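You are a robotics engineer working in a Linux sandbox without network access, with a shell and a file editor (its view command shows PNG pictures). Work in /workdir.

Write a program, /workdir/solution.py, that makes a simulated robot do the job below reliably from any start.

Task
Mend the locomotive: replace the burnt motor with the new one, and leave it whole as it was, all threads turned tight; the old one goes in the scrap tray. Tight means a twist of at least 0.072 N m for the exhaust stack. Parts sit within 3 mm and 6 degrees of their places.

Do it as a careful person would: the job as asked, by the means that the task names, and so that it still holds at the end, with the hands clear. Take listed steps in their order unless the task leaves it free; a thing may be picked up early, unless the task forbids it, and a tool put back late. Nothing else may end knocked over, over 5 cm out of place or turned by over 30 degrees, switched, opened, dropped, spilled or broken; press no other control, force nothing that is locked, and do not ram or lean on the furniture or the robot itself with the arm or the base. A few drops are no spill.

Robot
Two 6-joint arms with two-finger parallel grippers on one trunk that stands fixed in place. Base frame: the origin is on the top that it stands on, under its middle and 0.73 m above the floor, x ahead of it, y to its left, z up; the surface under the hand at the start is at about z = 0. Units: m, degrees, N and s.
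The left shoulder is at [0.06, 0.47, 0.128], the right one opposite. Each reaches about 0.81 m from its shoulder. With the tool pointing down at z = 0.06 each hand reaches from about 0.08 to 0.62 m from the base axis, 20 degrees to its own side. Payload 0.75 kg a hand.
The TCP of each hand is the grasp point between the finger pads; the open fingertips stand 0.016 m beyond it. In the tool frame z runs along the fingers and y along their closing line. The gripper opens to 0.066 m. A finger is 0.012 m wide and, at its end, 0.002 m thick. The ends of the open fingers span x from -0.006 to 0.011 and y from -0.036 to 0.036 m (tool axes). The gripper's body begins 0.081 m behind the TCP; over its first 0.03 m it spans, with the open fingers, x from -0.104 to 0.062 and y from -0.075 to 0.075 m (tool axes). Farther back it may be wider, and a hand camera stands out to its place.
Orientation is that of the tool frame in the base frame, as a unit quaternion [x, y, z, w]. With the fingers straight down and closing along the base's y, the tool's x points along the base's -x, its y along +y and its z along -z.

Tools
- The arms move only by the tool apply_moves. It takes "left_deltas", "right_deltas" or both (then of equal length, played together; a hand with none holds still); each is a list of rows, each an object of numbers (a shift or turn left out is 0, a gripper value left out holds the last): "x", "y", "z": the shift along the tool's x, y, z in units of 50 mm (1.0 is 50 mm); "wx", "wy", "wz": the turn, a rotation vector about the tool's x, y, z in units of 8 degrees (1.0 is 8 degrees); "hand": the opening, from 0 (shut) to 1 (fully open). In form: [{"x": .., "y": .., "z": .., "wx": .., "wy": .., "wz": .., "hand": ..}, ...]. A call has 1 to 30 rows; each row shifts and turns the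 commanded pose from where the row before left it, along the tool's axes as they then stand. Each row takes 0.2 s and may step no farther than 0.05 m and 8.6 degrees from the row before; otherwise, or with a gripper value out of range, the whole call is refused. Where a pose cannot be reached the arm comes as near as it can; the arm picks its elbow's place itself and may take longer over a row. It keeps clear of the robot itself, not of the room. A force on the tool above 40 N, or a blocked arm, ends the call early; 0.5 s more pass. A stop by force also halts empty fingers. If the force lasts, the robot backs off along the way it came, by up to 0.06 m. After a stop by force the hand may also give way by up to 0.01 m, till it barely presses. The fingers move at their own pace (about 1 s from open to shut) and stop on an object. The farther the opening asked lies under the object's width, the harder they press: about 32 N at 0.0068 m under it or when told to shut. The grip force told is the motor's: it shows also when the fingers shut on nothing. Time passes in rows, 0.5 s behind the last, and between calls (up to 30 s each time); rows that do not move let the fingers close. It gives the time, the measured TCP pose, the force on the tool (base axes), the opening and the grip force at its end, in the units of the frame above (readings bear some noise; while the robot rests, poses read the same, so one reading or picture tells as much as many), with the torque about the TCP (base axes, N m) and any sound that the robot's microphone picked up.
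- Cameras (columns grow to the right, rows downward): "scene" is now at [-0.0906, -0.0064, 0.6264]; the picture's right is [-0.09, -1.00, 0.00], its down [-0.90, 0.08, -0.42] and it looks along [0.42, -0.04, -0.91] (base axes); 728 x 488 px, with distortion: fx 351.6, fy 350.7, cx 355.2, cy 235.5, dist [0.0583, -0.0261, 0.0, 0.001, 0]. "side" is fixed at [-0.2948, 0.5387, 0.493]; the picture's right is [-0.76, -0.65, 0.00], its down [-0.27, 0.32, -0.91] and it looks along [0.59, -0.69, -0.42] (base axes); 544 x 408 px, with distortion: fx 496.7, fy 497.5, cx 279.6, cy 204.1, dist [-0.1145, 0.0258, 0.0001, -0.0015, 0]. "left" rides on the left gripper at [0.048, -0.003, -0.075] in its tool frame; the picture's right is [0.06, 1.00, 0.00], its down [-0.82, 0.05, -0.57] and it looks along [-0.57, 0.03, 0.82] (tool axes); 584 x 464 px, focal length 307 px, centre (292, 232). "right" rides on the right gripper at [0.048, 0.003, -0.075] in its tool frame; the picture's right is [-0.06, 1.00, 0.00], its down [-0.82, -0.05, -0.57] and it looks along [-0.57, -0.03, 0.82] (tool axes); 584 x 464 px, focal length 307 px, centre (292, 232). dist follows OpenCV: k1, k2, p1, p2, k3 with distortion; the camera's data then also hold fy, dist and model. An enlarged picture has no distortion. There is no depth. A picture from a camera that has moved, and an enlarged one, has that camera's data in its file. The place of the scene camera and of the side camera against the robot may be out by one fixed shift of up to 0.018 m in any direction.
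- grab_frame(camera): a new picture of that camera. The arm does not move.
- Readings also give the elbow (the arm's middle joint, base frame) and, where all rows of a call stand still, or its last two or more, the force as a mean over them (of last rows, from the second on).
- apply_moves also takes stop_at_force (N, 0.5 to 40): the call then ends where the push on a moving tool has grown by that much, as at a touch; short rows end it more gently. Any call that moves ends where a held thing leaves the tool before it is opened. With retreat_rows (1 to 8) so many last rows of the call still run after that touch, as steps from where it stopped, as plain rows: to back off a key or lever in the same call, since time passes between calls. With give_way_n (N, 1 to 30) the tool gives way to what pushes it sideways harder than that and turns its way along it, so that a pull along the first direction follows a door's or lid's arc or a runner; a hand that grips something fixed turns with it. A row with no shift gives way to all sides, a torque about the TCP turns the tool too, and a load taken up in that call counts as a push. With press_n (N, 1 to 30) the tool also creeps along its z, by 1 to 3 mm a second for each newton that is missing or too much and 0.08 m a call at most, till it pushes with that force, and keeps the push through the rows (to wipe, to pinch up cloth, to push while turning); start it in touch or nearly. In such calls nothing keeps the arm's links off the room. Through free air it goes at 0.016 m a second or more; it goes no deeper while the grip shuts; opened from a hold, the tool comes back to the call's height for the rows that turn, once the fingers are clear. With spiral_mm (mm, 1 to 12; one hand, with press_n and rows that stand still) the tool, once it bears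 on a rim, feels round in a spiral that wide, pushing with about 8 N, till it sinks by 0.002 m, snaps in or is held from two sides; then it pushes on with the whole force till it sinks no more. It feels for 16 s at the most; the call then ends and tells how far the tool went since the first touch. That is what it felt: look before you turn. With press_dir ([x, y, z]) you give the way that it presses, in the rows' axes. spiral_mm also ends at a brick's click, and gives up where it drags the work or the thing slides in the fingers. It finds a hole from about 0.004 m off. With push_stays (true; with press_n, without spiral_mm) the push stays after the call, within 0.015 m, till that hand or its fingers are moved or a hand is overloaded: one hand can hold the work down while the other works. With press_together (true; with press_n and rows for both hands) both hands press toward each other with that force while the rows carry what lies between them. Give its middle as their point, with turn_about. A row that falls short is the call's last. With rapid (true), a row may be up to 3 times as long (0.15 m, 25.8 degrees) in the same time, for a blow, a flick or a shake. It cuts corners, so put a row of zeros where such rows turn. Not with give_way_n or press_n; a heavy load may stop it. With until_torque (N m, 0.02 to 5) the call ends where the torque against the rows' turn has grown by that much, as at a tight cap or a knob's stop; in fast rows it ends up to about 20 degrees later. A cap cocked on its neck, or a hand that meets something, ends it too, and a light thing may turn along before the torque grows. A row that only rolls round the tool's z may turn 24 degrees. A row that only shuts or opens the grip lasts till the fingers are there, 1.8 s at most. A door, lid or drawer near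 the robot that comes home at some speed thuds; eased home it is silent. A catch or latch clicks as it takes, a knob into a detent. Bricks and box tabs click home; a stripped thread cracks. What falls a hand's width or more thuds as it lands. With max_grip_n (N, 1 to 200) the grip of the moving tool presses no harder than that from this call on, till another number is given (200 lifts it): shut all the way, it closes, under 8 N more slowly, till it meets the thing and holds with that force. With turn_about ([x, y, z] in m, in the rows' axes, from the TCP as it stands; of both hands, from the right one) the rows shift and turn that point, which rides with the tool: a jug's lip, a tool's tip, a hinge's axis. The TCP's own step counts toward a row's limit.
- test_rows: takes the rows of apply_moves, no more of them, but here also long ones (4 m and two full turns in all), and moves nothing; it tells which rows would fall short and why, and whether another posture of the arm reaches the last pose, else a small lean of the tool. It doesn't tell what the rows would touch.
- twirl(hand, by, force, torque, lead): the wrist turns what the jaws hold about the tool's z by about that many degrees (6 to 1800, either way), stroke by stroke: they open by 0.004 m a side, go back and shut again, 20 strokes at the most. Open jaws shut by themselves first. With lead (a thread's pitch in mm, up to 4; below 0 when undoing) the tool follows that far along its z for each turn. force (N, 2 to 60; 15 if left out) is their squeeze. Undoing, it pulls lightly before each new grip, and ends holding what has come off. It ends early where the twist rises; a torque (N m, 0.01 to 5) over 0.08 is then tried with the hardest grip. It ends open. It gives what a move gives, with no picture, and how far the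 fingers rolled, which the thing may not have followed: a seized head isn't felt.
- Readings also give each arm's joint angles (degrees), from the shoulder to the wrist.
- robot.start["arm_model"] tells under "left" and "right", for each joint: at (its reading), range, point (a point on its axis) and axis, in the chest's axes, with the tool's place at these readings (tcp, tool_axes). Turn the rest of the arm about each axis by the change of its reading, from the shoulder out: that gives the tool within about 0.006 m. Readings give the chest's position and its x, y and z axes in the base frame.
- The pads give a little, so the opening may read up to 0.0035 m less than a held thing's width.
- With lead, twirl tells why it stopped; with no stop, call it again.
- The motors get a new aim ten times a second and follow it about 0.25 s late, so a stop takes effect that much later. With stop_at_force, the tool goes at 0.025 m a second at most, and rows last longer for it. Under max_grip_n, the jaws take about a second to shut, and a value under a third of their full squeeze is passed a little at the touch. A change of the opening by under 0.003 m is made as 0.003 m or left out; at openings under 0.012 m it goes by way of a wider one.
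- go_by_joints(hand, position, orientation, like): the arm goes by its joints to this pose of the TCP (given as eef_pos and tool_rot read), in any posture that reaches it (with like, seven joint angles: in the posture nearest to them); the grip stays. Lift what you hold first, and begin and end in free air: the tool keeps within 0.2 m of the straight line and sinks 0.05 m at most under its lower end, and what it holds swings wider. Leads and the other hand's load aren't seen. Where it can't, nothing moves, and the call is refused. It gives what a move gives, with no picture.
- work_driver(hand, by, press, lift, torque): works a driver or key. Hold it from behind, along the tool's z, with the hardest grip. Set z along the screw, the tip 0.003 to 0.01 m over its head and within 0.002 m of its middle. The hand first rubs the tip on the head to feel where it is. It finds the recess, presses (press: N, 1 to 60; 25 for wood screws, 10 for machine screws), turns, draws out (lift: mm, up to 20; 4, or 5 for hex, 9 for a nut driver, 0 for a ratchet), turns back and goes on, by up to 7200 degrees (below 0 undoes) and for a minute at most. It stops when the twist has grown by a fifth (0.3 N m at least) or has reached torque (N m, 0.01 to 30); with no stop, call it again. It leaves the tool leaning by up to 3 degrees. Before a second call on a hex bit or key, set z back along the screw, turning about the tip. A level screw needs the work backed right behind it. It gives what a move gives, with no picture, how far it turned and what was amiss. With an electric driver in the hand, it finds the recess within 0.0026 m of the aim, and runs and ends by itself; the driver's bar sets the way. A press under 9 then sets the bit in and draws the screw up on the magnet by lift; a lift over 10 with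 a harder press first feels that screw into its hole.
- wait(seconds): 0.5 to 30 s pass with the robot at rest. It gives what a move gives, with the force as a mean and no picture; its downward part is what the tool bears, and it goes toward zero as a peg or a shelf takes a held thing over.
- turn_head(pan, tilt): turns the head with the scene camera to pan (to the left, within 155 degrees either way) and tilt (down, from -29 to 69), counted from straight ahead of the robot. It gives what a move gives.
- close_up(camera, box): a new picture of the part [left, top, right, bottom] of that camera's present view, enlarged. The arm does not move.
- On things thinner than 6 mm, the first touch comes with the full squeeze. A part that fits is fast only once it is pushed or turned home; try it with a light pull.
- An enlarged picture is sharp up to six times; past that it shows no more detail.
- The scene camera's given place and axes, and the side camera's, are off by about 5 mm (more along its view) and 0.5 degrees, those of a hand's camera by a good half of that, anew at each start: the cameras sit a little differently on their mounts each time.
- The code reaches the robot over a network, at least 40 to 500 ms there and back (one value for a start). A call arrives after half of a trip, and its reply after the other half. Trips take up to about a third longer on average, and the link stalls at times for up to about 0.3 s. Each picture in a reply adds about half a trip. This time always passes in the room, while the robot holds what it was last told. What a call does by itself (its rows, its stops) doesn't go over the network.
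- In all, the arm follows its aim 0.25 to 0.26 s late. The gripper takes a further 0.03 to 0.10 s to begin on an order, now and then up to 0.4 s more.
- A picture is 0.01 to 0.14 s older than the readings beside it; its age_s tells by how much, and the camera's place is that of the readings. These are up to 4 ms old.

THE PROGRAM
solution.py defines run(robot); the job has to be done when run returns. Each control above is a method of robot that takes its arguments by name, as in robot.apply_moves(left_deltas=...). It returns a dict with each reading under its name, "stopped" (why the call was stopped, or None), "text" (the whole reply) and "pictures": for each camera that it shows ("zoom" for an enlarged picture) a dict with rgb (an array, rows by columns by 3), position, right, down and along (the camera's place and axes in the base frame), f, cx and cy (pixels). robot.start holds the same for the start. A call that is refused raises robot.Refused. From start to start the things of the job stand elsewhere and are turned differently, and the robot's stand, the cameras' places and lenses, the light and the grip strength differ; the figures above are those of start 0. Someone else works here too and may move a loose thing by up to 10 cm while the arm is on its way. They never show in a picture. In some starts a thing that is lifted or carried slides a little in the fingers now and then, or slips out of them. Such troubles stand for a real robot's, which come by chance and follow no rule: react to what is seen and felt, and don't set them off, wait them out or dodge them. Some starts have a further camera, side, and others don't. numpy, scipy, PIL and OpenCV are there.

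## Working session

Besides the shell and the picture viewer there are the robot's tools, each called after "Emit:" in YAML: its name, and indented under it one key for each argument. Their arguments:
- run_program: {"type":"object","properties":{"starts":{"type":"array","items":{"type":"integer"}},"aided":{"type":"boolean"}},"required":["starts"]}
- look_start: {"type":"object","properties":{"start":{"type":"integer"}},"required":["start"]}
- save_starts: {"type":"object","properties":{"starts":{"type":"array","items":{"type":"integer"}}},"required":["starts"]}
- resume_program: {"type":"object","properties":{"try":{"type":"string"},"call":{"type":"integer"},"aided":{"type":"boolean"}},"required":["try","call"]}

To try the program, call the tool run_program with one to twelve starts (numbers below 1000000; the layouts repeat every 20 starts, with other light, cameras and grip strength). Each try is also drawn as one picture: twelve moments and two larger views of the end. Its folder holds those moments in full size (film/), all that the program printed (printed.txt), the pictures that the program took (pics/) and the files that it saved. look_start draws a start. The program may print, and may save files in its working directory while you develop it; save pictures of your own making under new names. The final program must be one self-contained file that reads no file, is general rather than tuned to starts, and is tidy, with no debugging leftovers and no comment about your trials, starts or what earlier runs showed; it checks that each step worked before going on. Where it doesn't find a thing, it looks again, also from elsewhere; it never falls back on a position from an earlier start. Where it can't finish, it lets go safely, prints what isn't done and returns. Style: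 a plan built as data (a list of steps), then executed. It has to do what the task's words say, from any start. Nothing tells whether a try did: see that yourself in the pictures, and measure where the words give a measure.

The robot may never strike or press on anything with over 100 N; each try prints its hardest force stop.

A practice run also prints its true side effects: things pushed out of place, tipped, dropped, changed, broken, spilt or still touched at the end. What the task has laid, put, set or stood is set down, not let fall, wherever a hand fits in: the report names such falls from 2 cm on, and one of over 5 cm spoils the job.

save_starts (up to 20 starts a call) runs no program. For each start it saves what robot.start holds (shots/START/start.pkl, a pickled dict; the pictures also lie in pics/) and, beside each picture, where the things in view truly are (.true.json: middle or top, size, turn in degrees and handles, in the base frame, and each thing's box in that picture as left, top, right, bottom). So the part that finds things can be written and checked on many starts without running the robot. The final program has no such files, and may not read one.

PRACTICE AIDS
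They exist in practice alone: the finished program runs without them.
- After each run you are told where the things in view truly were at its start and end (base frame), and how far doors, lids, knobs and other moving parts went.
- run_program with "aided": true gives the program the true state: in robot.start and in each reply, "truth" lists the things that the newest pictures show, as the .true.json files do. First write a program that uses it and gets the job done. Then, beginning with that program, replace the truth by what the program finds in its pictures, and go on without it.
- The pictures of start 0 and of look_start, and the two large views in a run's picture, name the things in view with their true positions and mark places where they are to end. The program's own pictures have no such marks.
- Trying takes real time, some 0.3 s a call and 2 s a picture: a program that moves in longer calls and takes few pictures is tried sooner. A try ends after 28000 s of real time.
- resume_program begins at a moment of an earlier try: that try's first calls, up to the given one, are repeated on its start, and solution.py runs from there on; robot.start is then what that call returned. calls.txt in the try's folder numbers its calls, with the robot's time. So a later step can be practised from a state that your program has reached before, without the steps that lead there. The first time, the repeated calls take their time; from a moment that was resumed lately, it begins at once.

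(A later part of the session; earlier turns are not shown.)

View /workdir/runs/047_start80/film.png

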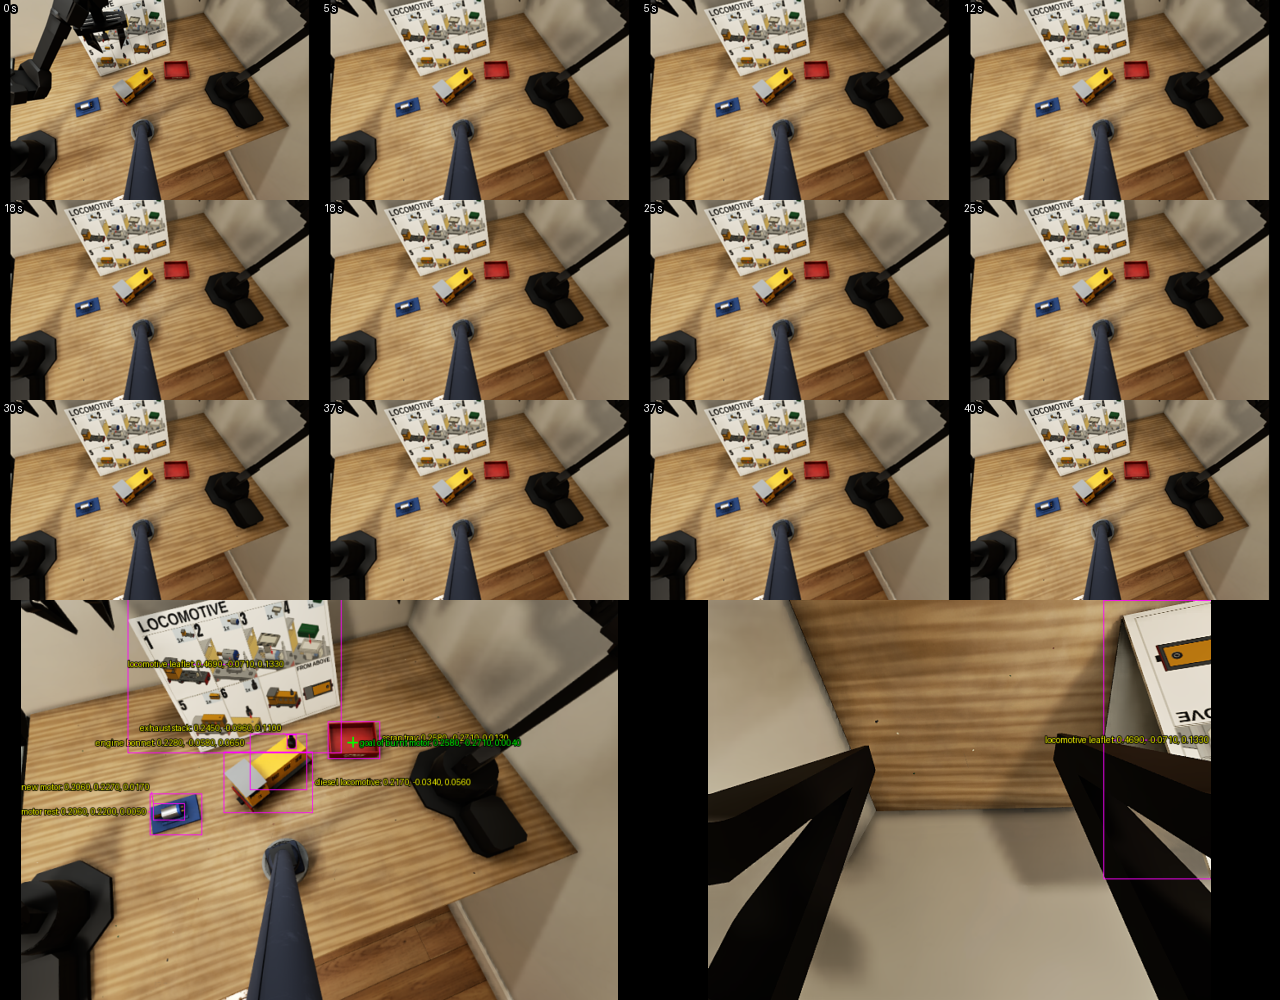

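```bash
cd /workdir; wc -l src/*.py; cat src/e_arm.py
```

```text
  106 src/a_geom.py
  126 src/b_shape.py
  319 src/c_vision.py
  231 src/d_things.py
  365 src/e_arm.py
  111 src/f_bench.py
  741 src/g_job.py
 1999 total
# ----------------------------------------------------------------------------------- arms

JOINTS = [0, 1, 3, 4, 5, 6]
FRICTION_PLAY = np.radians([0.2, 1.1, 0.35, 0.22, 0.3, 0.22])
BIAS_SPREAD = np.radians([1.0, 1.0, 1.2, 2.0, 2.0, 3.0, 1.5, 2.0, 4.0, 4.0])
MOUNT_SPREAD = np.r_[np.array([0.6, 0.15, 0.3]) * MM, np.radians([0.4, 0.4, 0.4])]
UPPER_ARM = 0.3
STILL = {"x": 0.0}


class Link:
    """The robot, its newest readings, and whether a catch has been heard."""

    def __init__(self, robot):
        self.robot, self.reading, self.snapped = robot, robot.start, False

    def call(self, name, **arguments):
        try:
            reply = getattr(self.robot, name)(**arguments)
        except self.robot.Refused as refusal:
            raise Trouble(f"{name} was refused: {refusal}") from refusal
        if "left_eef_pos" in reply:
            self.reading = reply
        heard = reply["text"].partition("heard:")[2].partition("\n")[0]
        self.snapped |= "snap" in heard or "click" in heard
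        return reply

    def picture(self, camera, window=None):
        if window is None:
            return self.call("grab_frame", camera=camera)["pictures"][camera]
        return self.call("close_up", camera=camera, box=[float(side) for side in window])["pictures"]["zoom"]

    def framed(self, camera, points, margin):
        """A picture of just the part of the view that holds these points, given in the camera's frame."""
        whole = self.robot.start["pictures"][camera]
        size = np.array(whole["rgb"].shape[1::-1])
        depth = np.maximum(points[:, 2:], 0.02)
        pixel = points[:, :2] / depth * whole["f"] + [whole["cx"], whole["cy"]]
        pad = margin / depth * whole["f"]
        low, high = np.clip((pixel - pad).min(0), 0, size), np.clip((pixel + pad).max(0), 0, size)
        half = size / 2 * max(((high - low) / size).max(), 0.25)
        if half[0] > 0.45 * size[0]:
            return self.picture(camera)
        middle = np.clip((low + high) / 2, half, size - half)
        return self.picture(camera, np.r_[middle - half, middle + half])


class Arm:
    """One arm: where its tool truly is, and moves that allow for the friction in its joints."""

    def __init__(self, link, side):
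        self.link, self.side = link, side
        start = link.robot.start
        model, chest = start["arm_model"][side], np.array(start["chest position"]).round(3)
        self.home = np.radians(model["at"])[JOINTS]
        self.limits = np.radians(model["range"])[JOINTS]
        self.pivots, self.axes = np.array(model["point"])[JOINTS] + chest, unit(np.array(model["axis"])[JOINTS])
        self.sense = np.sign(self.axes[0, 2])
        self.column = np.linspace(self.pivots[0] * [1, 1, 0], self.pivots[1] + 0.03 * Z, 9)
        self.home_tool = pose(model["tcp"] + chest, Rotation.from_matrix(np.transpose(model["tool_axes"])).as_matrix())
        self.mount = inv(self.home_tool) @ told_camera(start["pictures"][side])
        self.bias, self.calibrated = np.zeros(len(BIAS_SPREAD)), False
        self.lag = np.array([-FRICTION_PLAY, FRICTION_PLAY])
        self.q = self.home
        self.read()
        self.aim = self.q

    def __getitem__(self, name):
        return self.link.reading[f"{self.side}_{name}"]

    @property
    def width(self):
        return self["gripper_width"]

    @property
    def tool(self):
        return self.true_tool(self.q)

    def bearing(self, T):
        """The heading from the shoulder to a pose."""
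        away = T[:2, 3] - self.pivots[0, :2]
        return np.degrees(np.arctan2(away[1], away[0]))

    def span(self, T):
        return norm(T[:2, 3] - self.pivots[0, :2])

    def drawn_in(self, T, span, swing_by=0.0):
        """The pose moved straight toward the shoulder till it is that far from it, and swung so far round it."""
        shoulder, T = pose(self.pivots[0]), shifted(T, *(self.pivots[0, :2] - T[:2, 3]) * (1 - span / self.span(T)))
        return shoulder @ pose(turn=spin("z", swing_by)) @ inv(shoulder) @ T

    def chain(self, q):
        """The tool's pose at these joint angles, with each joint's axis and pivot."""
        T, axes, pivots = np.eye(4), [], []
        turns = Rotation.from_rotvec(self.axes * (q - self.home)[:, None]).as_matrix()
        for turn, axis, pivot in zip(turns, self.axes, self.pivots):
            axes.append(T[:3, :3] @ axis)
            pivots.append(T[:3, :3] @ pivot + T[:3, 3])
            T = T @ pose(pivot - turn @ pivot, turn)
        return T @ self.home_tool, np.array(axes), np.array(pivots)

    def bend(self, q, bias):
        """How far the joints truly stand from their readings: fixed offsets and sag under the hand's weight."""
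        _, axes, pivots = self.chain(q)
        lever = np.cross(pivots[5] - pivots, axes)[:, 2]
        return bias[:6] + np.r_[0, bias[6:], 0] * lever

    def true_tool(self, q, bias=None):
        return self.chain(q + self.bend(q, self.bias if bias is None else bias))[0]

    def solve(self, target, q):
        """Joint angles near q that put the tool's reading at the target, and how far they miss it."""
        for _ in range(40):
            T, axes, pivots = self.chain(q)
            miss = np.r_[target[:3, 3] - T[:3, 3], Rotation.from_matrix(target[:3, :3] @ T[:3, :3].T).as_rotvec()]
            if abs(miss).max() < 1e-5:
                break
            J = np.c_[np.cross(axes, T[:3, 3] - pivots), axes].T
            step = np.linalg.solve(J.T @ J + 1e-5 * np.eye(6), J.T @ miss)
            q = q + step * min(1, 0.4 / abs(step).max())
        return q, abs(miss).max()

    def joints_for(self, target, near=None):
        """The readings at which the tool truly is at the target, or None if it is out of reach."""
        bearing = self.bearing(target)
        usual = np.radians([self.sense * bearing, 10, 70, 0, 100, self.sense * wrap(bearing - heading(target) - 180)])
        q, miss = self.solve(target, usual if near is None else near)
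        if near is None:
            q[5] = np.radians(wrap(np.degrees(q[5])))
        q = q - self.bend(q - self.bend(q, self.bias), self.bias)
        inside = (q > self.limits[:, 0] + 0.03).all() and (q < self.limits[:, 1] - 0.03).all()
        return q if miss < 1e-3 and inside and 0.2 < q[2] < 2.73 and q[4] > 0.3 and self.elbow_out(q) < 0.108 else None

    def joints_at(self, target, near=None):
        q = self.joints_for(target, near)
        if q is None:
            raise Trouble(f"the {self.side} hand cannot reach that far")
        return q

    def elbow_out(self, q):
        """How far the elbow stands out toward the wall on the robot's right."""
        return -UPPER_ARM * np.sin(q[1]) * np.sin(q[0]) * (self.side == "right")

    def reaches(self, T, bent=0.33):
        """Whether the tool can be at this pose, clear of the arm's foot, with the elbow bent that much and room
        to spare in the joints."""
        q = self.joints_for(T)
        if q is None or clearance(self.column, T, hand_boxes(0)[2:]) < 0.095:
            return False
        return bent < q[2] < 2.63 and 0.45 < q[4] < 2.1 and abs(q[5]) < 2.9 and self.elbow_out(q) < 0.098

    def gets_to(self, T):
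        """Whether the tool can come down to this pose from above."""
        return (self.reaches(T) and self.reaches(shifted(T, z=0.035))
                and self.reaches(self.stretched(shifted(T, z=0.14))))

    def elbow_room(self, obstacles, T):
        """How near the obstacles come to the arm's links when the hand is over T."""
        shoulder = pose(self.pivots[0] * [1, 1, 0], spin("z", self.bearing(T)))
        return clearance(obstacles, shoulder, [box(0, self.span(T), -0.03, 0.03, 0.16, 0.5)])

    def stretched(self, T):
        """The pose itself if it is in easy reach, else with the fingers leaning as far out or in as that takes."""
        across = spin("z", self.bearing(T))[:, 1]
        leaning = (pose(T[:3, 3], Rotation.from_rotvec(across * angle).as_matrix() @ T[:3, :3])
                   for angle in sorted(np.arange(-15, 16) * 0.04, key=abs))
        return next((A for A in leaning if self.reaches(A, 0.5)), T)

    def read(self):
        told = pose(self["eef_pos"], Rotation.from_quat(self["tool_rot"]).as_matrix())
        self.q = self.solve(told, np.radians(self["joint angles"])[JOINTS])[0]

    def call(self, name, **arguments):
        reply = self.link.call(name, **arguments)
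        self.read()
        return reply

    def send(self, rows, **options):
        """Plays the rows. Tells why they were cut short, if they were; the motors then aim at where they are."""
        reply = self.call("apply_moves", **{f"{self.side}_deltas": rows}, **options)
        stopped = reply["stopped"] or next((line for line in reply["text"].split("\n") if "out of reach" in line), None)
        if stopped:
            self.aim = self.q
        return stopped

    def line(self, q, target, pace):
        """Poses a row apart from these joint angles to the target: round the shoulder, the wrist turning as it can."""
        here, end = self.true_tool(q), self.joints_at(target)
        distance, angle = gap(here, target)
        angle = max(angle, np.degrees(abs(end - q)[[0, 3, 5]].sum()))
        count = int(np.ceil(max(distance / pace, angle / min(7.0, 600 * pace), 1e-3)))
        shoulder, sweep = self.pivots[0], wrap(self.bearing(target) - self.bearing(here))
        start, stop = here[:3, 3] - shoulder, spin("z", -sweep) @ (target[:3, 3] - shoulder)
        return [pose(shoulder + spin("z", sweep * t) @ (start + t * (stop - start)),
                     self.true_tool(q + t * (end - q))[:3, :3]) for t in np.arange(1, count + 1) / count]

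    def path(self, targets, pace):
        """Joint angles through the targets, with a pause at each corner."""
        path = [self.q]
        for target in targets:
            path += path[1:][-1:]
            for T in self.line(path[-1], target, pace):
                q = self.joints_for(T, path[-1])
                path.append(self.joints_at(self.stretched(T), path[-1]) if q is None else q)
        return path

    def aim_at(self, aims, rest=0, opening=None, **options):
        """Sends the motors' aim through these joint angles. Tells why the call was stopped, if it was."""
        poses = [self.chain(q)[0] for q in [self.aim, *aims]]
        rows = [row for A, B in zip(poses, poses[1:]) for row in rows_between(A, B)] + [STILL] * rest
        if opening is not None:
            rows[0] = dict(rows[0], hand=float(opening / FULL_OPENING))
        self.aim = aims[-1]
        for k in range(0, len(rows), 30):
            stopped = self.send(rows[k:k + 30], **options)
            if stopped:
                return stopped
        return None

    def follow(self, path, opening=None, learn=True):
        """Leads each joint along the path by what its friction takes, and learns that from where it ends."""
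        mark, way, aims = path[0].copy(), np.zeros(6), []
        for q, ahead in zip(path, path[1:] + path[-1:]):
            moving = abs(ahead - mark) > np.radians(0.02)
            turned = moving & (np.sign(ahead - mark) != way)
            way[moving], mark[moving] = np.sign(ahead - mark)[moving], ahead[moving]
            if q is not path[0] or turned.any():
                aims.append(q + np.select([way < 0, way > 0], self.lag, self.lag.mean(0)))
        stopped = self.aim_at(aims + aims[-1:] * 2 + [path[-1] + self.lag.mean(0)], opening=opening)
        if stopped:
            raise Trouble(f"the {self.side} hand was stopped: {stopped}")
        if gap(self.tool, self.true_tool(path[-1]))[0] > 0.04:
            raise Trouble(f"the {self.side} hand did not get where it was sent")
        if learn:
            short = np.clip(path[-1] - self.q, -FRICTION_PLAY, FRICTION_PLAY) * (way != 0)
            self.lag += short * np.where([way < 0, way > 0], 0.7, 0.35)
            play = np.clip((self.lag[1] - self.lag[0]) / 2, 0.4 * FRICTION_PLAY, 2 * FRICTION_PLAY)
            self.lag = self.lag.mean(0) + [-play, play]

    def relax(self):
        """Puts each joint's aim midway in its play, where it neither pushes nor creeps."""
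        self.aim_at([self.q + self.lag.mean(0)])

    def go(self, *targets, pace=0.03, opening=None, learn=True):
        self.follow(self.path(targets, pace), opening, learn)

    def settle(self, target, within, depth=0.0):
        """Creeps till the point at that depth along the fingers is about within that distance of its place."""
        point = np.array([0, 0, depth])
        for slack in within + np.arange(20) * 0.08 * MM:
            miss, angle = carry(target, point) - carry(self.tool, point), gap(self.tool, target)[1]
            if angle > 1.0 + slack / MM / 3 or norm(miss) > 5 * MM:
                self.go(target, pace=0.003)
            elif norm(miss[:2]) > slack or abs(miss[2]) > slack + 1 * MM:
                T, axes, pivots = self.chain(self.q)
                turns = np.linalg.solve(np.cross(axes, carry(T, point) - pivots)[:3].T, miss)
                self.aim_at([self.aim + np.r_[0.7 * turns, 0, 0, 0]])
            else:
                return
        raise Trouble(f"the {self.side} hand does not get to its place")

    def nodded(self, q, drop):
        """The joint angles at which the shoulder alone has lowered the tool by about so much."""
        return q + np.eye(6)[1] * drop / norm(self.chain(q)[0][:2, 3] - self.pivots[1, :2])

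    def bear_down(self, step):
        """Nods the shoulder's aim down by a step. Tells how far the tool sank and what it then bears."""
        height = self.tool[2, 3]
        if self.aim_at([self.nodded(self.aim, step)], rest=3):
            raise Trouble(f"the {self.side} hand met something hard")
        return height - self.tool[2, 3], self["mean force"][2]

    def lower(self, most):
        """Lowers the tool by the shoulder alone till it is held up."""
        floor = self.tool[2, 3] - most
        self.aim_at([np.where(np.arange(6) == 1, self.q + self.lag[1], self.aim)], rest=3)
        free, stalled = self["mean force"][2], 0
        while self.tool[2, 3] > floor:
            sank, load = self.bear_down(2 * MM)
            free, stalled = (min(free + 0.5, load), 0) if sank > 1 * MM else (free, stalled + 1)
            if stalled > 10 or load > free + (13 if stalled < 2 else 7 if stalled < 5 else 4.5):
                return
        raise Trouble(f"the {self.side} hand met nothing to set its load on")

    def press(self, most):
        """Bears down harder and harder till a catch snaps in, or the fingers slide; tells whether one did."""
        floor = self.tool[2, 3] - 4 * MM
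        for _ in range(16):
            if self.link.snapped or self.bear_down(2 * MM)[1] > most or self.tool[2, 3] < floor:
                break
        return self.link.snapped

    def roll(self, to, step=20.0, **options):
        """Rolls the wrist to that many degrees, counted clockwise from above. Tells whether a twist ended it."""
        end = np.r_[self.aim[:5], np.radians(to) * self.sense]
        count = int(np.ceil(np.degrees(abs(end[5] - self.aim[5])) / step + 1e-6))
        rows = [{"wz": float(np.degrees(end[5] - self.aim[5]) * self.sense / count / 8)}] * count
        self.aim = end
        stopped = self.send(rows, **options)
        if stopped and "torque" not in stopped:
            raise Trouble(f"the {self.side} hand was stopped: {stopped}")
        return bool(stopped)

    def wring(self, enough):
        """Rolls on by small steps till the twist is enough; tells whether it has come to that."""
        twists = [0.0] * 3
        for to in np.arange(np.degrees(self.aim[5]) * self.sense + 3, 170, 2)[:16]:
            self.roll(to)
            twists.append(self["torque"][2])
            if np.mean(twists[-3:]) > enough:
                return True
        return False

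    def open(self, opening):
        self.send([{"hand": float(opening / FULL_OPENING)}])

    def shut(self, force):
        if self.send([{"hand": 0.0}, STILL], max_grip_n=force):
            self.send([{"hand": 0.0}, STILL], max_grip_n=force)

    def view(self, points=None, margin=0.012):
        """A picture from the hand's camera, enlarged round these points of the base frame."""
        if points is None:
            picture = self.link.picture(self.side)
        else:
            picture = self.link.framed(self.side, carry(inv(self.tool @ self.mount), points), margin)
        return View(picture, self.tool @ self.mount)

    def screen(self):
        return fingers(self.width), self.tool, 0.7 * MM

    def find_camera(self):
        """Finds how the camera sits on its mount from where the open fingers show."""
        view = View(self.link.picture(self.side), self.mount)
        fit = view.locate(finger_edges(self.width), np.eye(4), spread(3, 3, 0.3, 0.3))
        if fit.score > 0.85:
            self.mount = inv(fit.pose) @ self.mount
        return fit.score > 0.85

    def calibrate(self, sightings, mount, unsure):
        """Learns the joints' offsets and the camera's seat from (joints, pose seen) of one thing on the table."""
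        seen = self.true_tool(sightings[-1][0]) @ self.mount @ sightings[-1][1]

        def parts(x):
            stand = pose(np.r_[seen[:2, 3] + x[16:18], 0], spin("z", heading(seen) + np.degrees(x[18])))
            return x[:10], FINGERTIPS @ twist(x[10:16]) @ inv(FINGERTIPS) @ mount, stand

        def misfit(x):
            bias, camera, stand = parts(x)
            misses = [untwist(inv(stand) @ self.true_tool(q, bias) @ camera @ T) / unsure for q, T in sightings]
            return np.concatenate(misses + [x[:10] / BIAS_SPREAD, x[10:16] / MOUNT_SPREAD])

        found = least_squares(misfit, np.r_[self.bias, np.zeros(9)], loss="soft_l1", f_scale=2.0, x_scale=0.01)
        self.bias, self.mount, stand = parts(found.x)
        return stand, np.sqrt(np.mean(found.fun ** 2))


def rows_between(A, B):
    distance, angle = gap(A, B)
    count = int(np.ceil(max(distance / 0.048, angle / 8.3, 1e-3)))
    steps = [untwist(inv(blend(A, B, k / count)) @ blend(A, B, (k + 1) / count)) for k in range(count)]
    return [dict(zip(("x", "y", "z", "wx", "wy", "wz"), np.r_[v[:3] / 0.05, np.degrees(v[3:]) / 8].tolist()))
            for v in steps]
```

```bash
cd /workdir; cat runs/047_start80/log.txt | head -60; cat runs/047_start80/printed.txt | head -30
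```

```text
[0] === STEP 0 find the things sim 0.0 real 0 pics 0
[1] STOPPED apply_moves stopped in row 20 (left hand): the arm was blocked; the commanded pose is now the measured one
[1] TEXT apply_moves ['stops so far: 1', 'stopped in row 20 (left hand): the arm was blocked; the commanded pose is now the measured one']
[1] PRINT Trying to find the things: the left hand was stopped: stopped in row 20 (left hand): the arm was blocked; the commanded pose is now the measured one.
[1]   recover left
[2] TEXT wait ['stops so far: 1']
[3] TEXT apply_moves ['stops so far: 1']
[4] TEXT apply_moves ['stops so far: 1']
[4] PRINT Trying to find the things: the left hand cannot get there.
[4]   recover left
[5] TEXT wait ['stops so far: 1']
[6] TEXT apply_moves ['stops so far: 1']
[7] TEXT apply_moves ['stops so far: 1']
[7] PRINT Trying to find the things: the left hand cannot get there.
[7]   recover left
[8] TEXT wait ['stops so far: 1']
[9] TEXT apply_moves ['stops so far: 1']
[10] TEXT apply_moves ['stops so far: 1']
[10] PRINT Trying to find the things: the left hand cannot get there.
[10]   recover left
[11] TEXT wait ['stops so far: 1']
[12] TEXT apply_moves ['stops so far: 1']
[13] TEXT apply_moves ['stops so far: 1']
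[13] PRINT Trying to find the things: the left hand cannot get there.
[13]   recover left
[14] TEXT wait ['stops so far: 1']
[15] TEXT apply_moves ['stops so far: 1']
[16] TEXT apply_moves ['stops so far: 1']
[16] PRINT Trying to find the things: the left hand cannot get there.
[16]   recover left
[17] TEXT wait ['stops so far: 1']
[18] TEXT apply_moves ['stops so far: 1']
[19] TEXT apply_moves ['stops so far: 1']
[19] PRINT Trying to find the things: the left hand cannot get there.
[19]   recover left
[20] TEXT wait ['stops so far: 1']
[21] TEXT apply_moves ['stops so far: 1']
[22] TEXT apply_moves ['stops so far: 1']
[22] PRINT Trying to find the things: the left hand cannot get there.
[22] PRINT GAVE UP at find the things
[22] END sim 39.3 real 46 pics 0
Trying to find the things: the left hand was stopped: stopped in row 20 (left hand): the arm was blocked; the commanded pose is now the measured one.
Trying to find the things: the left hand cannot get there.
Trying to find the things: the left hand cannot get there.
Trying to find the things: the left hand cannot get there.
Trying to find the things: the left hand cannot get there.
Trying to find the things: the left hand cannot get there.
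Trying to find the things: the left hand cannot get there.
Trying to find the things: the left hand cannot get there.
GAVE UP at find the things
```

```bash
cd /workdir; cat src/g_job.py | sed -n 1,400p
```

```text
# ------------------------------------------------------------------------------------ job

WILD, ROUGH, FAIR, FINE = spread(12, 6, 2, 4), spread(10, 3.5, 1, 4), spread(4, 4, 3, 3), spread(1.5, 1, 0.4, 0.7)
IN_FINGERS = np.r_[np.array([2.5, 0.5, 2.5]) * MM, np.radians([1.0, 4.0, 0.8])]
SLID = IN_FINGERS * [3, 1, 3, 1, 4, 1]
SEATED, UNSEATED, MOVED = spread(1, 1.2, 0.8, 1.5), spread(2, 2.5, 5, 3), spread(20, 1.5, 0.7, 6)
VANTAGE = {LOCO: (0.03, 0.18), TRAY: (0.04, 0.16), REST: (0.02, 0.14), BONNET: (0.01, 0.13)}
REACH = (0.21, 0.59)
FARTHEST = 0.69
SWING = 150
STROKE_LEAD = 0.8 * MM


class Job:
    def __init__(self, robot):
        self.link, self.bench = Link(robot), Bench()
        self.arms = [Arm(self.link, side) for side in ("right", "left")]
        self.arm, self.held, self.in_hand, self.width = self.arms[0], None, None, None
        self.missed = []

    # Moving about

    def bulk(self):
        """The room that the hand takes with what it holds, in the tool's frame."""
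        if self.held:
            return hand_boxes(self.arm.width) + [carry(self.in_hand, SHAPES[self.held].corners)]
        return hand_boxes(FULL_OPENING)

    def roomy(self, T):
        return self.arm.joints_for(T) is not None and clearance(self.bench.obstacles(), T, self.bulk()) > 0.012

    def way_to(self, target, reach, share):
        """Up, over whatever stands between, and down, swinging within that reach of the shoulder but for that
        share of the swing at each end; a part is carried slowly and no higher than it takes.
        Gives how much that crowds the tall things, and the path."""
        arm, things, bulk, height = self.arm, self.bench.things(4 * MM), self.bulk(), 0.0
        floor, pace = (0.035, 0.015) if self.held else (0.07, 0.03)
        margin = 0.009 if self.held and arm is self.arms[0] else 0.022
        here, q = arm.tool, arm.q
        lead = share * wrap(arm.bearing(target) - arm.bearing(here))
        bends = [arm.stretched(arm.drawn_in(T, reach, by))
                 for T, by in ((here, lead), (target, -lead)) if arm.span(T) > reach]
        for corner in bends + [target]:
            for T in [arm.true_tool(q)] + arm.line(q, corner, 0.008):
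                A = shifted(T, z=max(0, height - T[2, 3]))
                while lowest(A, bulk) < floor or clearance(things, A, bulk) < margin:
                    A = shifted(A, z=5 * MM)
                    height = A[2, 3]
            q = arm.joints_at(corner)
        over = [arm.stretched(shifted(T, z=max(0, height - T[2, 3])))
                for T in (here, *bends, target) if T[2, 3] < height or T is not here and T is not target]
        path = arm.path(over + [target], pace)
        room = np.array([clearance(self.bench.tall(), arm.true_tool(q), bulk) for q in path])
        return norm(np.maximum(np.clip(0.8 * min(room[0], room[-1]), 4 * MM, 0.02) - room, 0)), path

    def travel(self, target, opening=None):
        ways = []
        for share, reach in [(0, 1), *product((0, 0.2, 0.4), (0.4, 0.34, 0.28, 0.23))]:
            with suppress(Trouble):
                ways.append(self.way_to(target, reach, share))
            if ways and ways[-1][0] == 0:
                break
        if not ways:
            raise Trouble(f"the {self.arm.side} hand cannot get there")
        self.arm.follow(min(ways, key=first)[1], opening)

    def withdraw(self):
        place = self.arm.pivots[0] * [1, 0.85, 0] + [0.22, 0, 0.26]
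        target = pose(place, pointing_down(self.arm.bearing(pose(place))))
        if gap(self.arm.tool, target)[0] > 0.03:
            self.travel(target, opening=None if self.held else FULL_OPENING)

    def use(self, arm):
        if arm is not self.arm:
            self.withdraw()
            self.arm = arm
        if not arm.calibrated:
            self.calibrate()

    def nearer_arm(self, T):
        return min(self.arms, key=lambda arm: arm.span(T))

    def worker(self):
        """The arm that reaches every seat of the locomotive."""
        for arm in self.arms:
            if all(arm.gets_to(self.bench.seat(name) @ part.grip.pose) for name, part in PARTS.items()):
                return arm
        raise Trouble("neither hand reaches all of the locomotive")

    # Finding things

    def note(self, name, fit):
        """Keeps a convincing fit; a thing that looks the same from both ends keeps its heading."""
        if not convincing(fit):
            return False
        T, before = fit.pose, self.bench.at.get(name)
        if name == STACK:
            T = T @ pose(turn=spin("z", -heading(inv(before) @ T)))
        elif name in (*ALIKE_AT_BOTH_ENDS, BONNET) and before is not None:
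            T = facing_as(before, T)
        self.bench.move(name, T)
        return True

    def screen(self, view, name):
        """Tells the view what may stand in front of the thing."""
        view.screens = self.bench.screens(but=name) + [arm.screen() for arm in self.arms]
        if self.held not in (None, name):
            view.screens.append((SHAPES[self.held], self.arm.tool @ self.in_hand, 1.5 * MM))
        return view

    def sight(self, name, *unsure, view=None):
        """Looks for a thing about where it was, with the hand's camera; given a second spread, also farther off."""
        shape, guess = self.bench.shape(name), self.bench.at[name]
        view = view or self.arm.view(carry(guess, shape.corners), 0.006 + 2.5 * unsure[-1][0])
        guess = level(guess) if lean(guess) < 3 else guess
        return self.note(name, self.screen(view, name).verify(shape, guess, *(in_axes(guess, axes) for axes in unsure)))

    def sweep(self, name, view):
        place = self.bench.at[name][:3, 3] * [1, 1, 0]
        return self.note(name, self.screen(view, name).sweep(self.bench.shape(name), place, 0.11))

    def search(self, name):
        """Looks for a thing round where it was, with the scene camera, which tells its height poorly."""
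        self.withdraw()
        place, camera = self.bench.at[name][:3, 3], told_camera(self.link.picture("scene"))
        found = self.sweep(name, View(self.link.framed("scene", carry(inv(camera), [place]), 0.14)))
        self.bench.move(name, shifted(self.bench.at[name], z=place[2] - self.bench.at[name][2, 3]))
        return found

    def vantage(self, name):
        """A place for the hand from which a thing shows well, past the bonnet if that is held."""
        back, height = VANTAGE.get(name, (0.0, 0.095))
        sides = (-0.75, 0.75) if self.held == BONNET else (0,)
        for turn, z, side in product((0, 180, 90, -90), (height, height + 0.04), sides):
            T = level(self.bench.at[name]) @ pose(turn=spin("z", turn))
            T = self.arm.stretched(T @ pose([back + z - height, side * z, z], pointing_down(180)))
            if self.roomy(T):
                return T
        raise Trouble(f"the {self.arm.side} hand cannot get over the {name}")

    def find(self, name):
        """Brings the hand over a thing and sees where it is, looking farther afield if it has moved."""
        for _ in range(0 if name in self.bench.astray else 4):
            before = self.bench.at[name]
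            self.travel(self.vantage(name), opening=None if self.held else FULL_OPENING)
            self.check_hold()
            if self.sight(name, ROUGH if self.arm.calibrated else WILD) or self.sweep(name, self.arm.view()):
                distance, angle = gap(before, self.bench.at[name])
                if distance < 0.02 and angle < 15:
                    return
            elif not self.search(name):
                break
        if name not in PARTS or not self.hunt(name):
            raise Trouble(f"the {name} was not found")

    def views_of(self, name, T, height, radius):
        """Pictures of the place where a part may lie at T, from three sides that give a clear view."""
        if self.arm.span(T) > FARTHEST:
            self.use(self.nearer_arm(T))
        arm, probe = self.arm, carry(T, SHAPES[name].skin(SHAPES[name].size / 5))
        stands, headings = [], []

        def drawback(stand):
            return stand[0] + sum(max(0, 1 - abs(wrap(stand[1] - yaw)) / 100) for yaw in headings)

        for yaw, z in product(range(0, 360, 30), (height, height + 0.04)):
            A = arm.stretched(pose(probe.mean(0), spin("z", yaw)) @ pose([0.013 - 0.47 * z, 0, z], pointing_down(0)))
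            if self.roomy(A):
                hidden = self.bench.hidden((A @ arm.mount)[:3, 3], probe, name).mean()
                stands.append((hidden + 2 * z + 0.3 * abs(wrap(yaw - arm.bearing(T))) / 180, yaw, A))
        for _ in stands[:3]:
            _, yaw, A = min(stands, key=drawback)
            headings.append(yaw)
            self.travel(A, opening=FULL_OPENING)
            yield self.screen(arm.view(probe, radius), name)

    def spots(self, name, views):
        """Poses of a part where its colour shows in the views: the likeliest, by their strength and nearness."""
        shape, (colour, radius), last, found = SHAPES[name], LOOSE[name].spot, self.bench.at[name][:3, 3], []
        for view in views:
            eye = view.camera[:3, 3]
            view.screens = self.bench.lookalikes(colour, name) + [arm.screen() for arm in self.arms]
            for strength, place in sorted(view.blobs(colour, radius, self.bench.paper), key=first)[-5:]:
                foot = self.bench.surface(eye, place, name)
                place = foot + (eye - foot) * shape.middle[2] / (eye - foot)[2]
                found.append((-strength / (1 + (norm((place - last)[:2]) / 0.25) ** 2),
                              shifted(shape.laid(-Z), *place[:2], foot[2])))
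        return [T for _, T in sorted(found, key=first)[:8]]

    def leads(self, name):
        """Where to look for a lost part: where it was, where its colour shows near there, on the deck, farther off."""
        yield self.bench.at[name]
        yield from self.spots(name, self.views_of(name, self.bench.at[name], 0.21, 0.5))
        yield self.bench.seat(name)
        for x in (-0.015, 0.06):
            yield self.bench.seat(name) @ pose([x, 0, 0] - PARTS[name].seat[:3, 3] * X)
        self.stand_clear()
        yield from self.spots(name, [View(self.link.picture("scene"))])

    def study(self, name, lead):
        """Looks closely at one place. Tells how well the part fits there, and how it then lies."""
        shape, rests = SHAPES[name], [side for _, *sides in LOOSE[name].rests for side in sides]
        views, T, score = [], lead, 0.0
        for view in self.views_of(name, lead, 0.08 + 0.6 * shape.size, 0.5 * shape.size):
            views.append(view)
            rival = view.tumbled(shape, T if score > 0.6 else lead, rests).pose
            _, T, score = max((agreement(views, shape, A) for A in (T, rival)), key=first)
        if score > 0.45:
            turns = [shape.turned(spin("xz", turn)) for turn in product(range(0, 360, 30), (0, 180))]
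            _, T, score = max((agreement(views, shape, T @ turn) for turn in turns), key=first)
        return score, T

    def hunt(self, name):
        """Finds a lost part, however it lies; the more places are tried, the less it takes to convince."""
        self.bench.lose(name)
        last, places, best = self.bench.at[name], [], (0.0, None)
        for lead in self.leads(name):
            if all(norm(lead[:3, 3] - place) > 0.2 * SHAPES[name].size for place in places):
                places.append(lead[:3, 3])
                best = max(best, self.study(name, lead), key=first)
                if best[0] > max(0.69 - 0.025 * len(places), 0.585):
                    self.bench.put(name, facing_as(last, best[1]) if name in ALIKE_AT_BOTH_ENDS else best[1])
                    return True
        return False

    def survey(self):
        """Clears the view, and finds the things and the leaflet with the scene camera."""
        self.stand_clear()
        for pan in (None, 0, 25, -25):
            if pan is not None:
                self.link.call("turn_head", pan=pan, tilt=60)
            view = View(self.link.picture("scene")).balanced()
            for name, colour, height in ((LOCO, "yellow", 0.07), (TRAY, "red", 0.01), (REST, "blue", 0.006)):
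                shape, places = self.bench.shape(name), list(filter(on_table, view.patches(colour, height)))[:4]
                if places and name not in self.bench.at:
                    fits = [self.screen(view, name).sweep(shape, place, 0.35 * shape.size) for place in places]
                    self.note(name, max(fits, key=evidence))
            if all(name in self.bench.at for name in (LOCO, TRAY, REST)):
                break
        else:
            raise Trouble("the locomotive, the tray and the motor's rest were not all found")
        view.screens = self.bench.screens(margin=8 * MM)
        self.bench.paper = view.paper_foot()
        for name in (TRAY, REST):
            T = self.bench.at[name]
            if abs(wrap(heading(T) - self.nearer_arm(T).bearing(T))) < 90:
                self.bench.at[name] = T @ HALF_TURN
        self.bench.at[NEW_MOTOR] = shifted(self.bench.at[REST], z=6 * MM)
        self.search(NEW_MOTOR)

    def calibrate(self):
        """Learns how the arm's readings are out, from looks at one thing with the wrist turned this way and that."""
        arm = self.arm
        marks = (LOCO, REST, TRAY) if arm is self.arms[0] else (REST, LOCO, TRAY)
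        name = min(marks, key=lambda name: max(arm.span(self.bench.at[name]), REACH[1]))
        unsure = spread(0.5, 0.5, 0.25, 0.2) if name == LOCO else spread(0.6, 0.8, 0.5, 0.2)
        arm.find_camera()
        mount, sightings, expected = arm.mount, [], self.bench.at[name]
        self.find(name)
        for roll, back, side, rise in ((0, 0, 0, 0.02), (-70, 0, 0.03, 0), (0, 0.06, 0, 0), (70, 0, -0.03, 0),
                                       (-70, 0.03, -0.03, 0.02), (70, 0.03, 0.03, 0.02), (0, 0.04, 0.04, 0.04)):
            T = self.bench.at[name]
            T = pose(T[:3, 3] * [1, 1, 0], spin("z", arm.bearing(T))) @ pose([-back, side, VANTAGE[name][1] + rise])
            T = T @ pose(turn=spin("z", roll)) @ pose([-0.02, 0, 0], pointing_down(0))
            if not self.roomy(T):
                continue
            self.travel(T)
            if not self.sight(name, WILD):
                sightings = []
                self.find(name)
                continue
            sightings.append((arm.q, inv(arm.tool @ arm.mount) @ self.bench.at[name]))
            stand, misfit = arm.calibrate(sightings, mount, unsure)
            self.bench.move(name, stand)
            if len(sightings) >= 4 and misfit < 0.3 * len(sightings):
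                arm.calibrated = True
                if gap(expected, stand)[0] < 0.035:
                    self.bench.move(name, pose(expected[:3, 3] * [1, 1, 0], stand[:3, :3]))
                    self.bench.shift((stand - expected)[:3, 3] * [1, 1, 0])
                return
        arm.bias, arm.mount = 0 * arm.bias, mount
        raise Trouble(f"the {arm.side} arm could not be set true")

    # Handling parts

    def gripping(self):
        return self.arm.width > self.width - 5 * MM

    def check_hold(self, view=None):
        """Makes sure that the part is still in the fingers; given a view, sees how it sits in them."""
        name = self.held
        if name and not self.gripping():
            raise Trouble(f"the {name} slipped out of the fingers")
        if name and view:
            fit = self.screen(view, name).verify(SHAPES[name], self.arm.tool @ self.in_hand,
                                                 in_axes(self.in_hand, IN_FINGERS), in_axes(self.in_hand, SLID))
            if convincing(fit):
                self.in_hand = inv(self.arm.tool) @ fit.pose
            elif fit.length > 0.6:
                self.bench.astray.add(name)
                raise Trouble(f"the {name} does not show in the fingers")

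    def well_held(self):
        part = PARTS[self.held]
        return (abs(untwist(self.in_hand @ part.grip.pose)) < part.leeway).all()

    def hold(self, name, grip):
        """Notes that the fingers have the part; they square it across their closing line."""
        seen = untwist(inv(grip.pose) @ inv(self.bench.where(name)) @ self.arm.tool)
        self.held, self.in_hand, self.width = name, inv(grip.pose @ twist(seen * [1, 0, 1, 0, 1, 0])), grip.width
        self.bench.take(name)

    def over_seat(self):
        """How far the held part is over its seat, at its higher end."""
        corners = SHAPES[self.held].corners
        return (carry(inv(self.bench.seat(self.held)) @ self.arm.tool @ self.in_hand, corners) - corners)[:, 2].max()

    def choose(self, name, rather):
        """The best way to take a part: the arm (that one, if it can), the part's pose and the grip, if any.
        A way that has just missed a lost part counts for less."""
        T, owner = self.bench.where(name), self.bench.owner(name)
        fine = self.bench.things(2.5 * MM, owner)
        obstacles = np.vstack([fine[norm(fine - T[:3, 3], axis=1) < 0.09], self.bench.obstacles(but=owner)])
        obstacles, least = obstacles[obstacles[:, 2] > 0.012], np.inf
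        best = self.arm if self.arm.span(T) < REACH[1] else self.nearer_arm(T), T, None
        for cost, lie, grip in ways_to_take(name, T):
            if cost >= least:
                break
            at = lie @ grip.pose
            out = way_out(at, carry(lie, SHAPES[name].corners))
            cost += tightness(min(hand(opening_for(grip.width)).distance(carry(inv(shifted(at, *shift)), obstacles))
                                  for shift in (0 * out, 0.3 * out, 0.6 * out, out, out + 0.04 * Z)))
            cost += 1.5 * sum(gap(at, before)[1] < 20 for before in self.missed)
            for arm in self.arms:
                total = cost + 1.5 * (arm is not rather)
                if total < least and arm.span(T) < FARTHEST and arm.gets_to(at) and arm.elbow_room(obstacles, at) > 0:
                    least, best = total, (arm, lie, grip)
        return best

    def nudge(self, name):
        """Sets the shut fingers on a part that no grip suits, and drags it a little way toward more room."""
        arm, obstacles = self.arm, self.bench.obstacles(5 * MM, name)
        skin = carry(self.bench.at[name], SHAPES[name].skin(4 * MM))
        top, away = max(skin, key=lambda point: point[2] - norm((point - skin.mean(0))[:2])), skin.mean(0) - obstacles
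        stands = [arm.stretched(pose(top, pointing_down(yaw)) @ inv(FINGERTIPS)) for yaw in range(0, 360, 30)]
        T = max(stands, key=lambda T: arm.gets_to(T) + hand(0).distance(carry(inv(T), obstacles)))
        way = unit(norm(away, axis=1) ** -5 @ away * [1, 1, 0]) + 5 * (arm.drawn_in(T, 0.4) - T)[:3, 3]
        self.bench.lose(name)
        self.travel(shifted(T, z=0.009), opening=0)
        arm.lower(0.03)
        arm.go(shifted(arm.tool, *0.025 * unit(way) - 3 * MM * Z), pace=0.005, learn=False)
        arm.go(shifted(arm.tool, z=0.03), pace=0.008)

    def reach_for(self, name, grip):
        """Brings the open fingers to the part's sides."""
        owner, astray = self.bench.owner(name), name in self.bench.astray
        for _ in range(3):
            T = self.bench.where(name)
            out = way_out(T @ grip.pose, carry(T, SHAPES[name].corners))
            self.travel(shifted(T @ grip.pose, *out), opening_for(grip.width))
            if not self.sight(owner, FAIR if astray else FINE) and not astray:
                if owner == name:
                    self.bench.lose(name)
                raise Trouble(f"the {owner} is not where it was")
            if gap(T, self.bench.where(name))[0] < 4 * MM:
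                break
        self.arm.go(self.bench.where(name) @ grip.pose, pace=0.005)
        self.arm.settle(self.bench.where(name) @ grip.pose, (0.5 if name == STACK else 0.9) * MM)

    def grasp(self, name, width):
        self.arm.shut(PARTS[name].squeeze)
        if abs(self.arm.width + 1 * MM - width) > 3 * MM:
            self.bench.lose(name)
            raise Trouble(f"the fingers did not close on the {name}")

    def comes_off(self):
        """Pulls lightly at the held part and tells whether the locomotive stays behind; if not, lets it down again."""
        start, stand, before = self.arm.tool, self.bench.at[LOCO], self.over_seat()
        self.arm.go(shifted(start, z=0.011), pace=0.003, learn=False)
        free = self.sight(LOCO, spread(2, 4, 2, 1)) and self.over_seat() > before + 4 * MM
        self.bench.move(LOCO, stand)
        if not free:
            self.arm.go(start, pace=0.003, learn=False)
            self.bench.fit(self.held)
            self.held = None
        return free

    def lift(self):
        self.arm.go(self.arm.stretched(shifted(self.arm.tool, z=0.02)), pace=0.006)
        self.bench.astray.discard(self.held)
        self.check_hold(self.arm.view())

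    def pick(self, name, rather):
        """Takes a part up, with that arm if it can."""
        arm = self.arm if name in self.bench.astray else self.choose(name, rather)[0]
        for _ in self.arms:
            self.use(arm)
            self.find(self.bench.owner(name))
            arm, lie, grip = self.choose(name, rather)
            if arm is self.arm:
```

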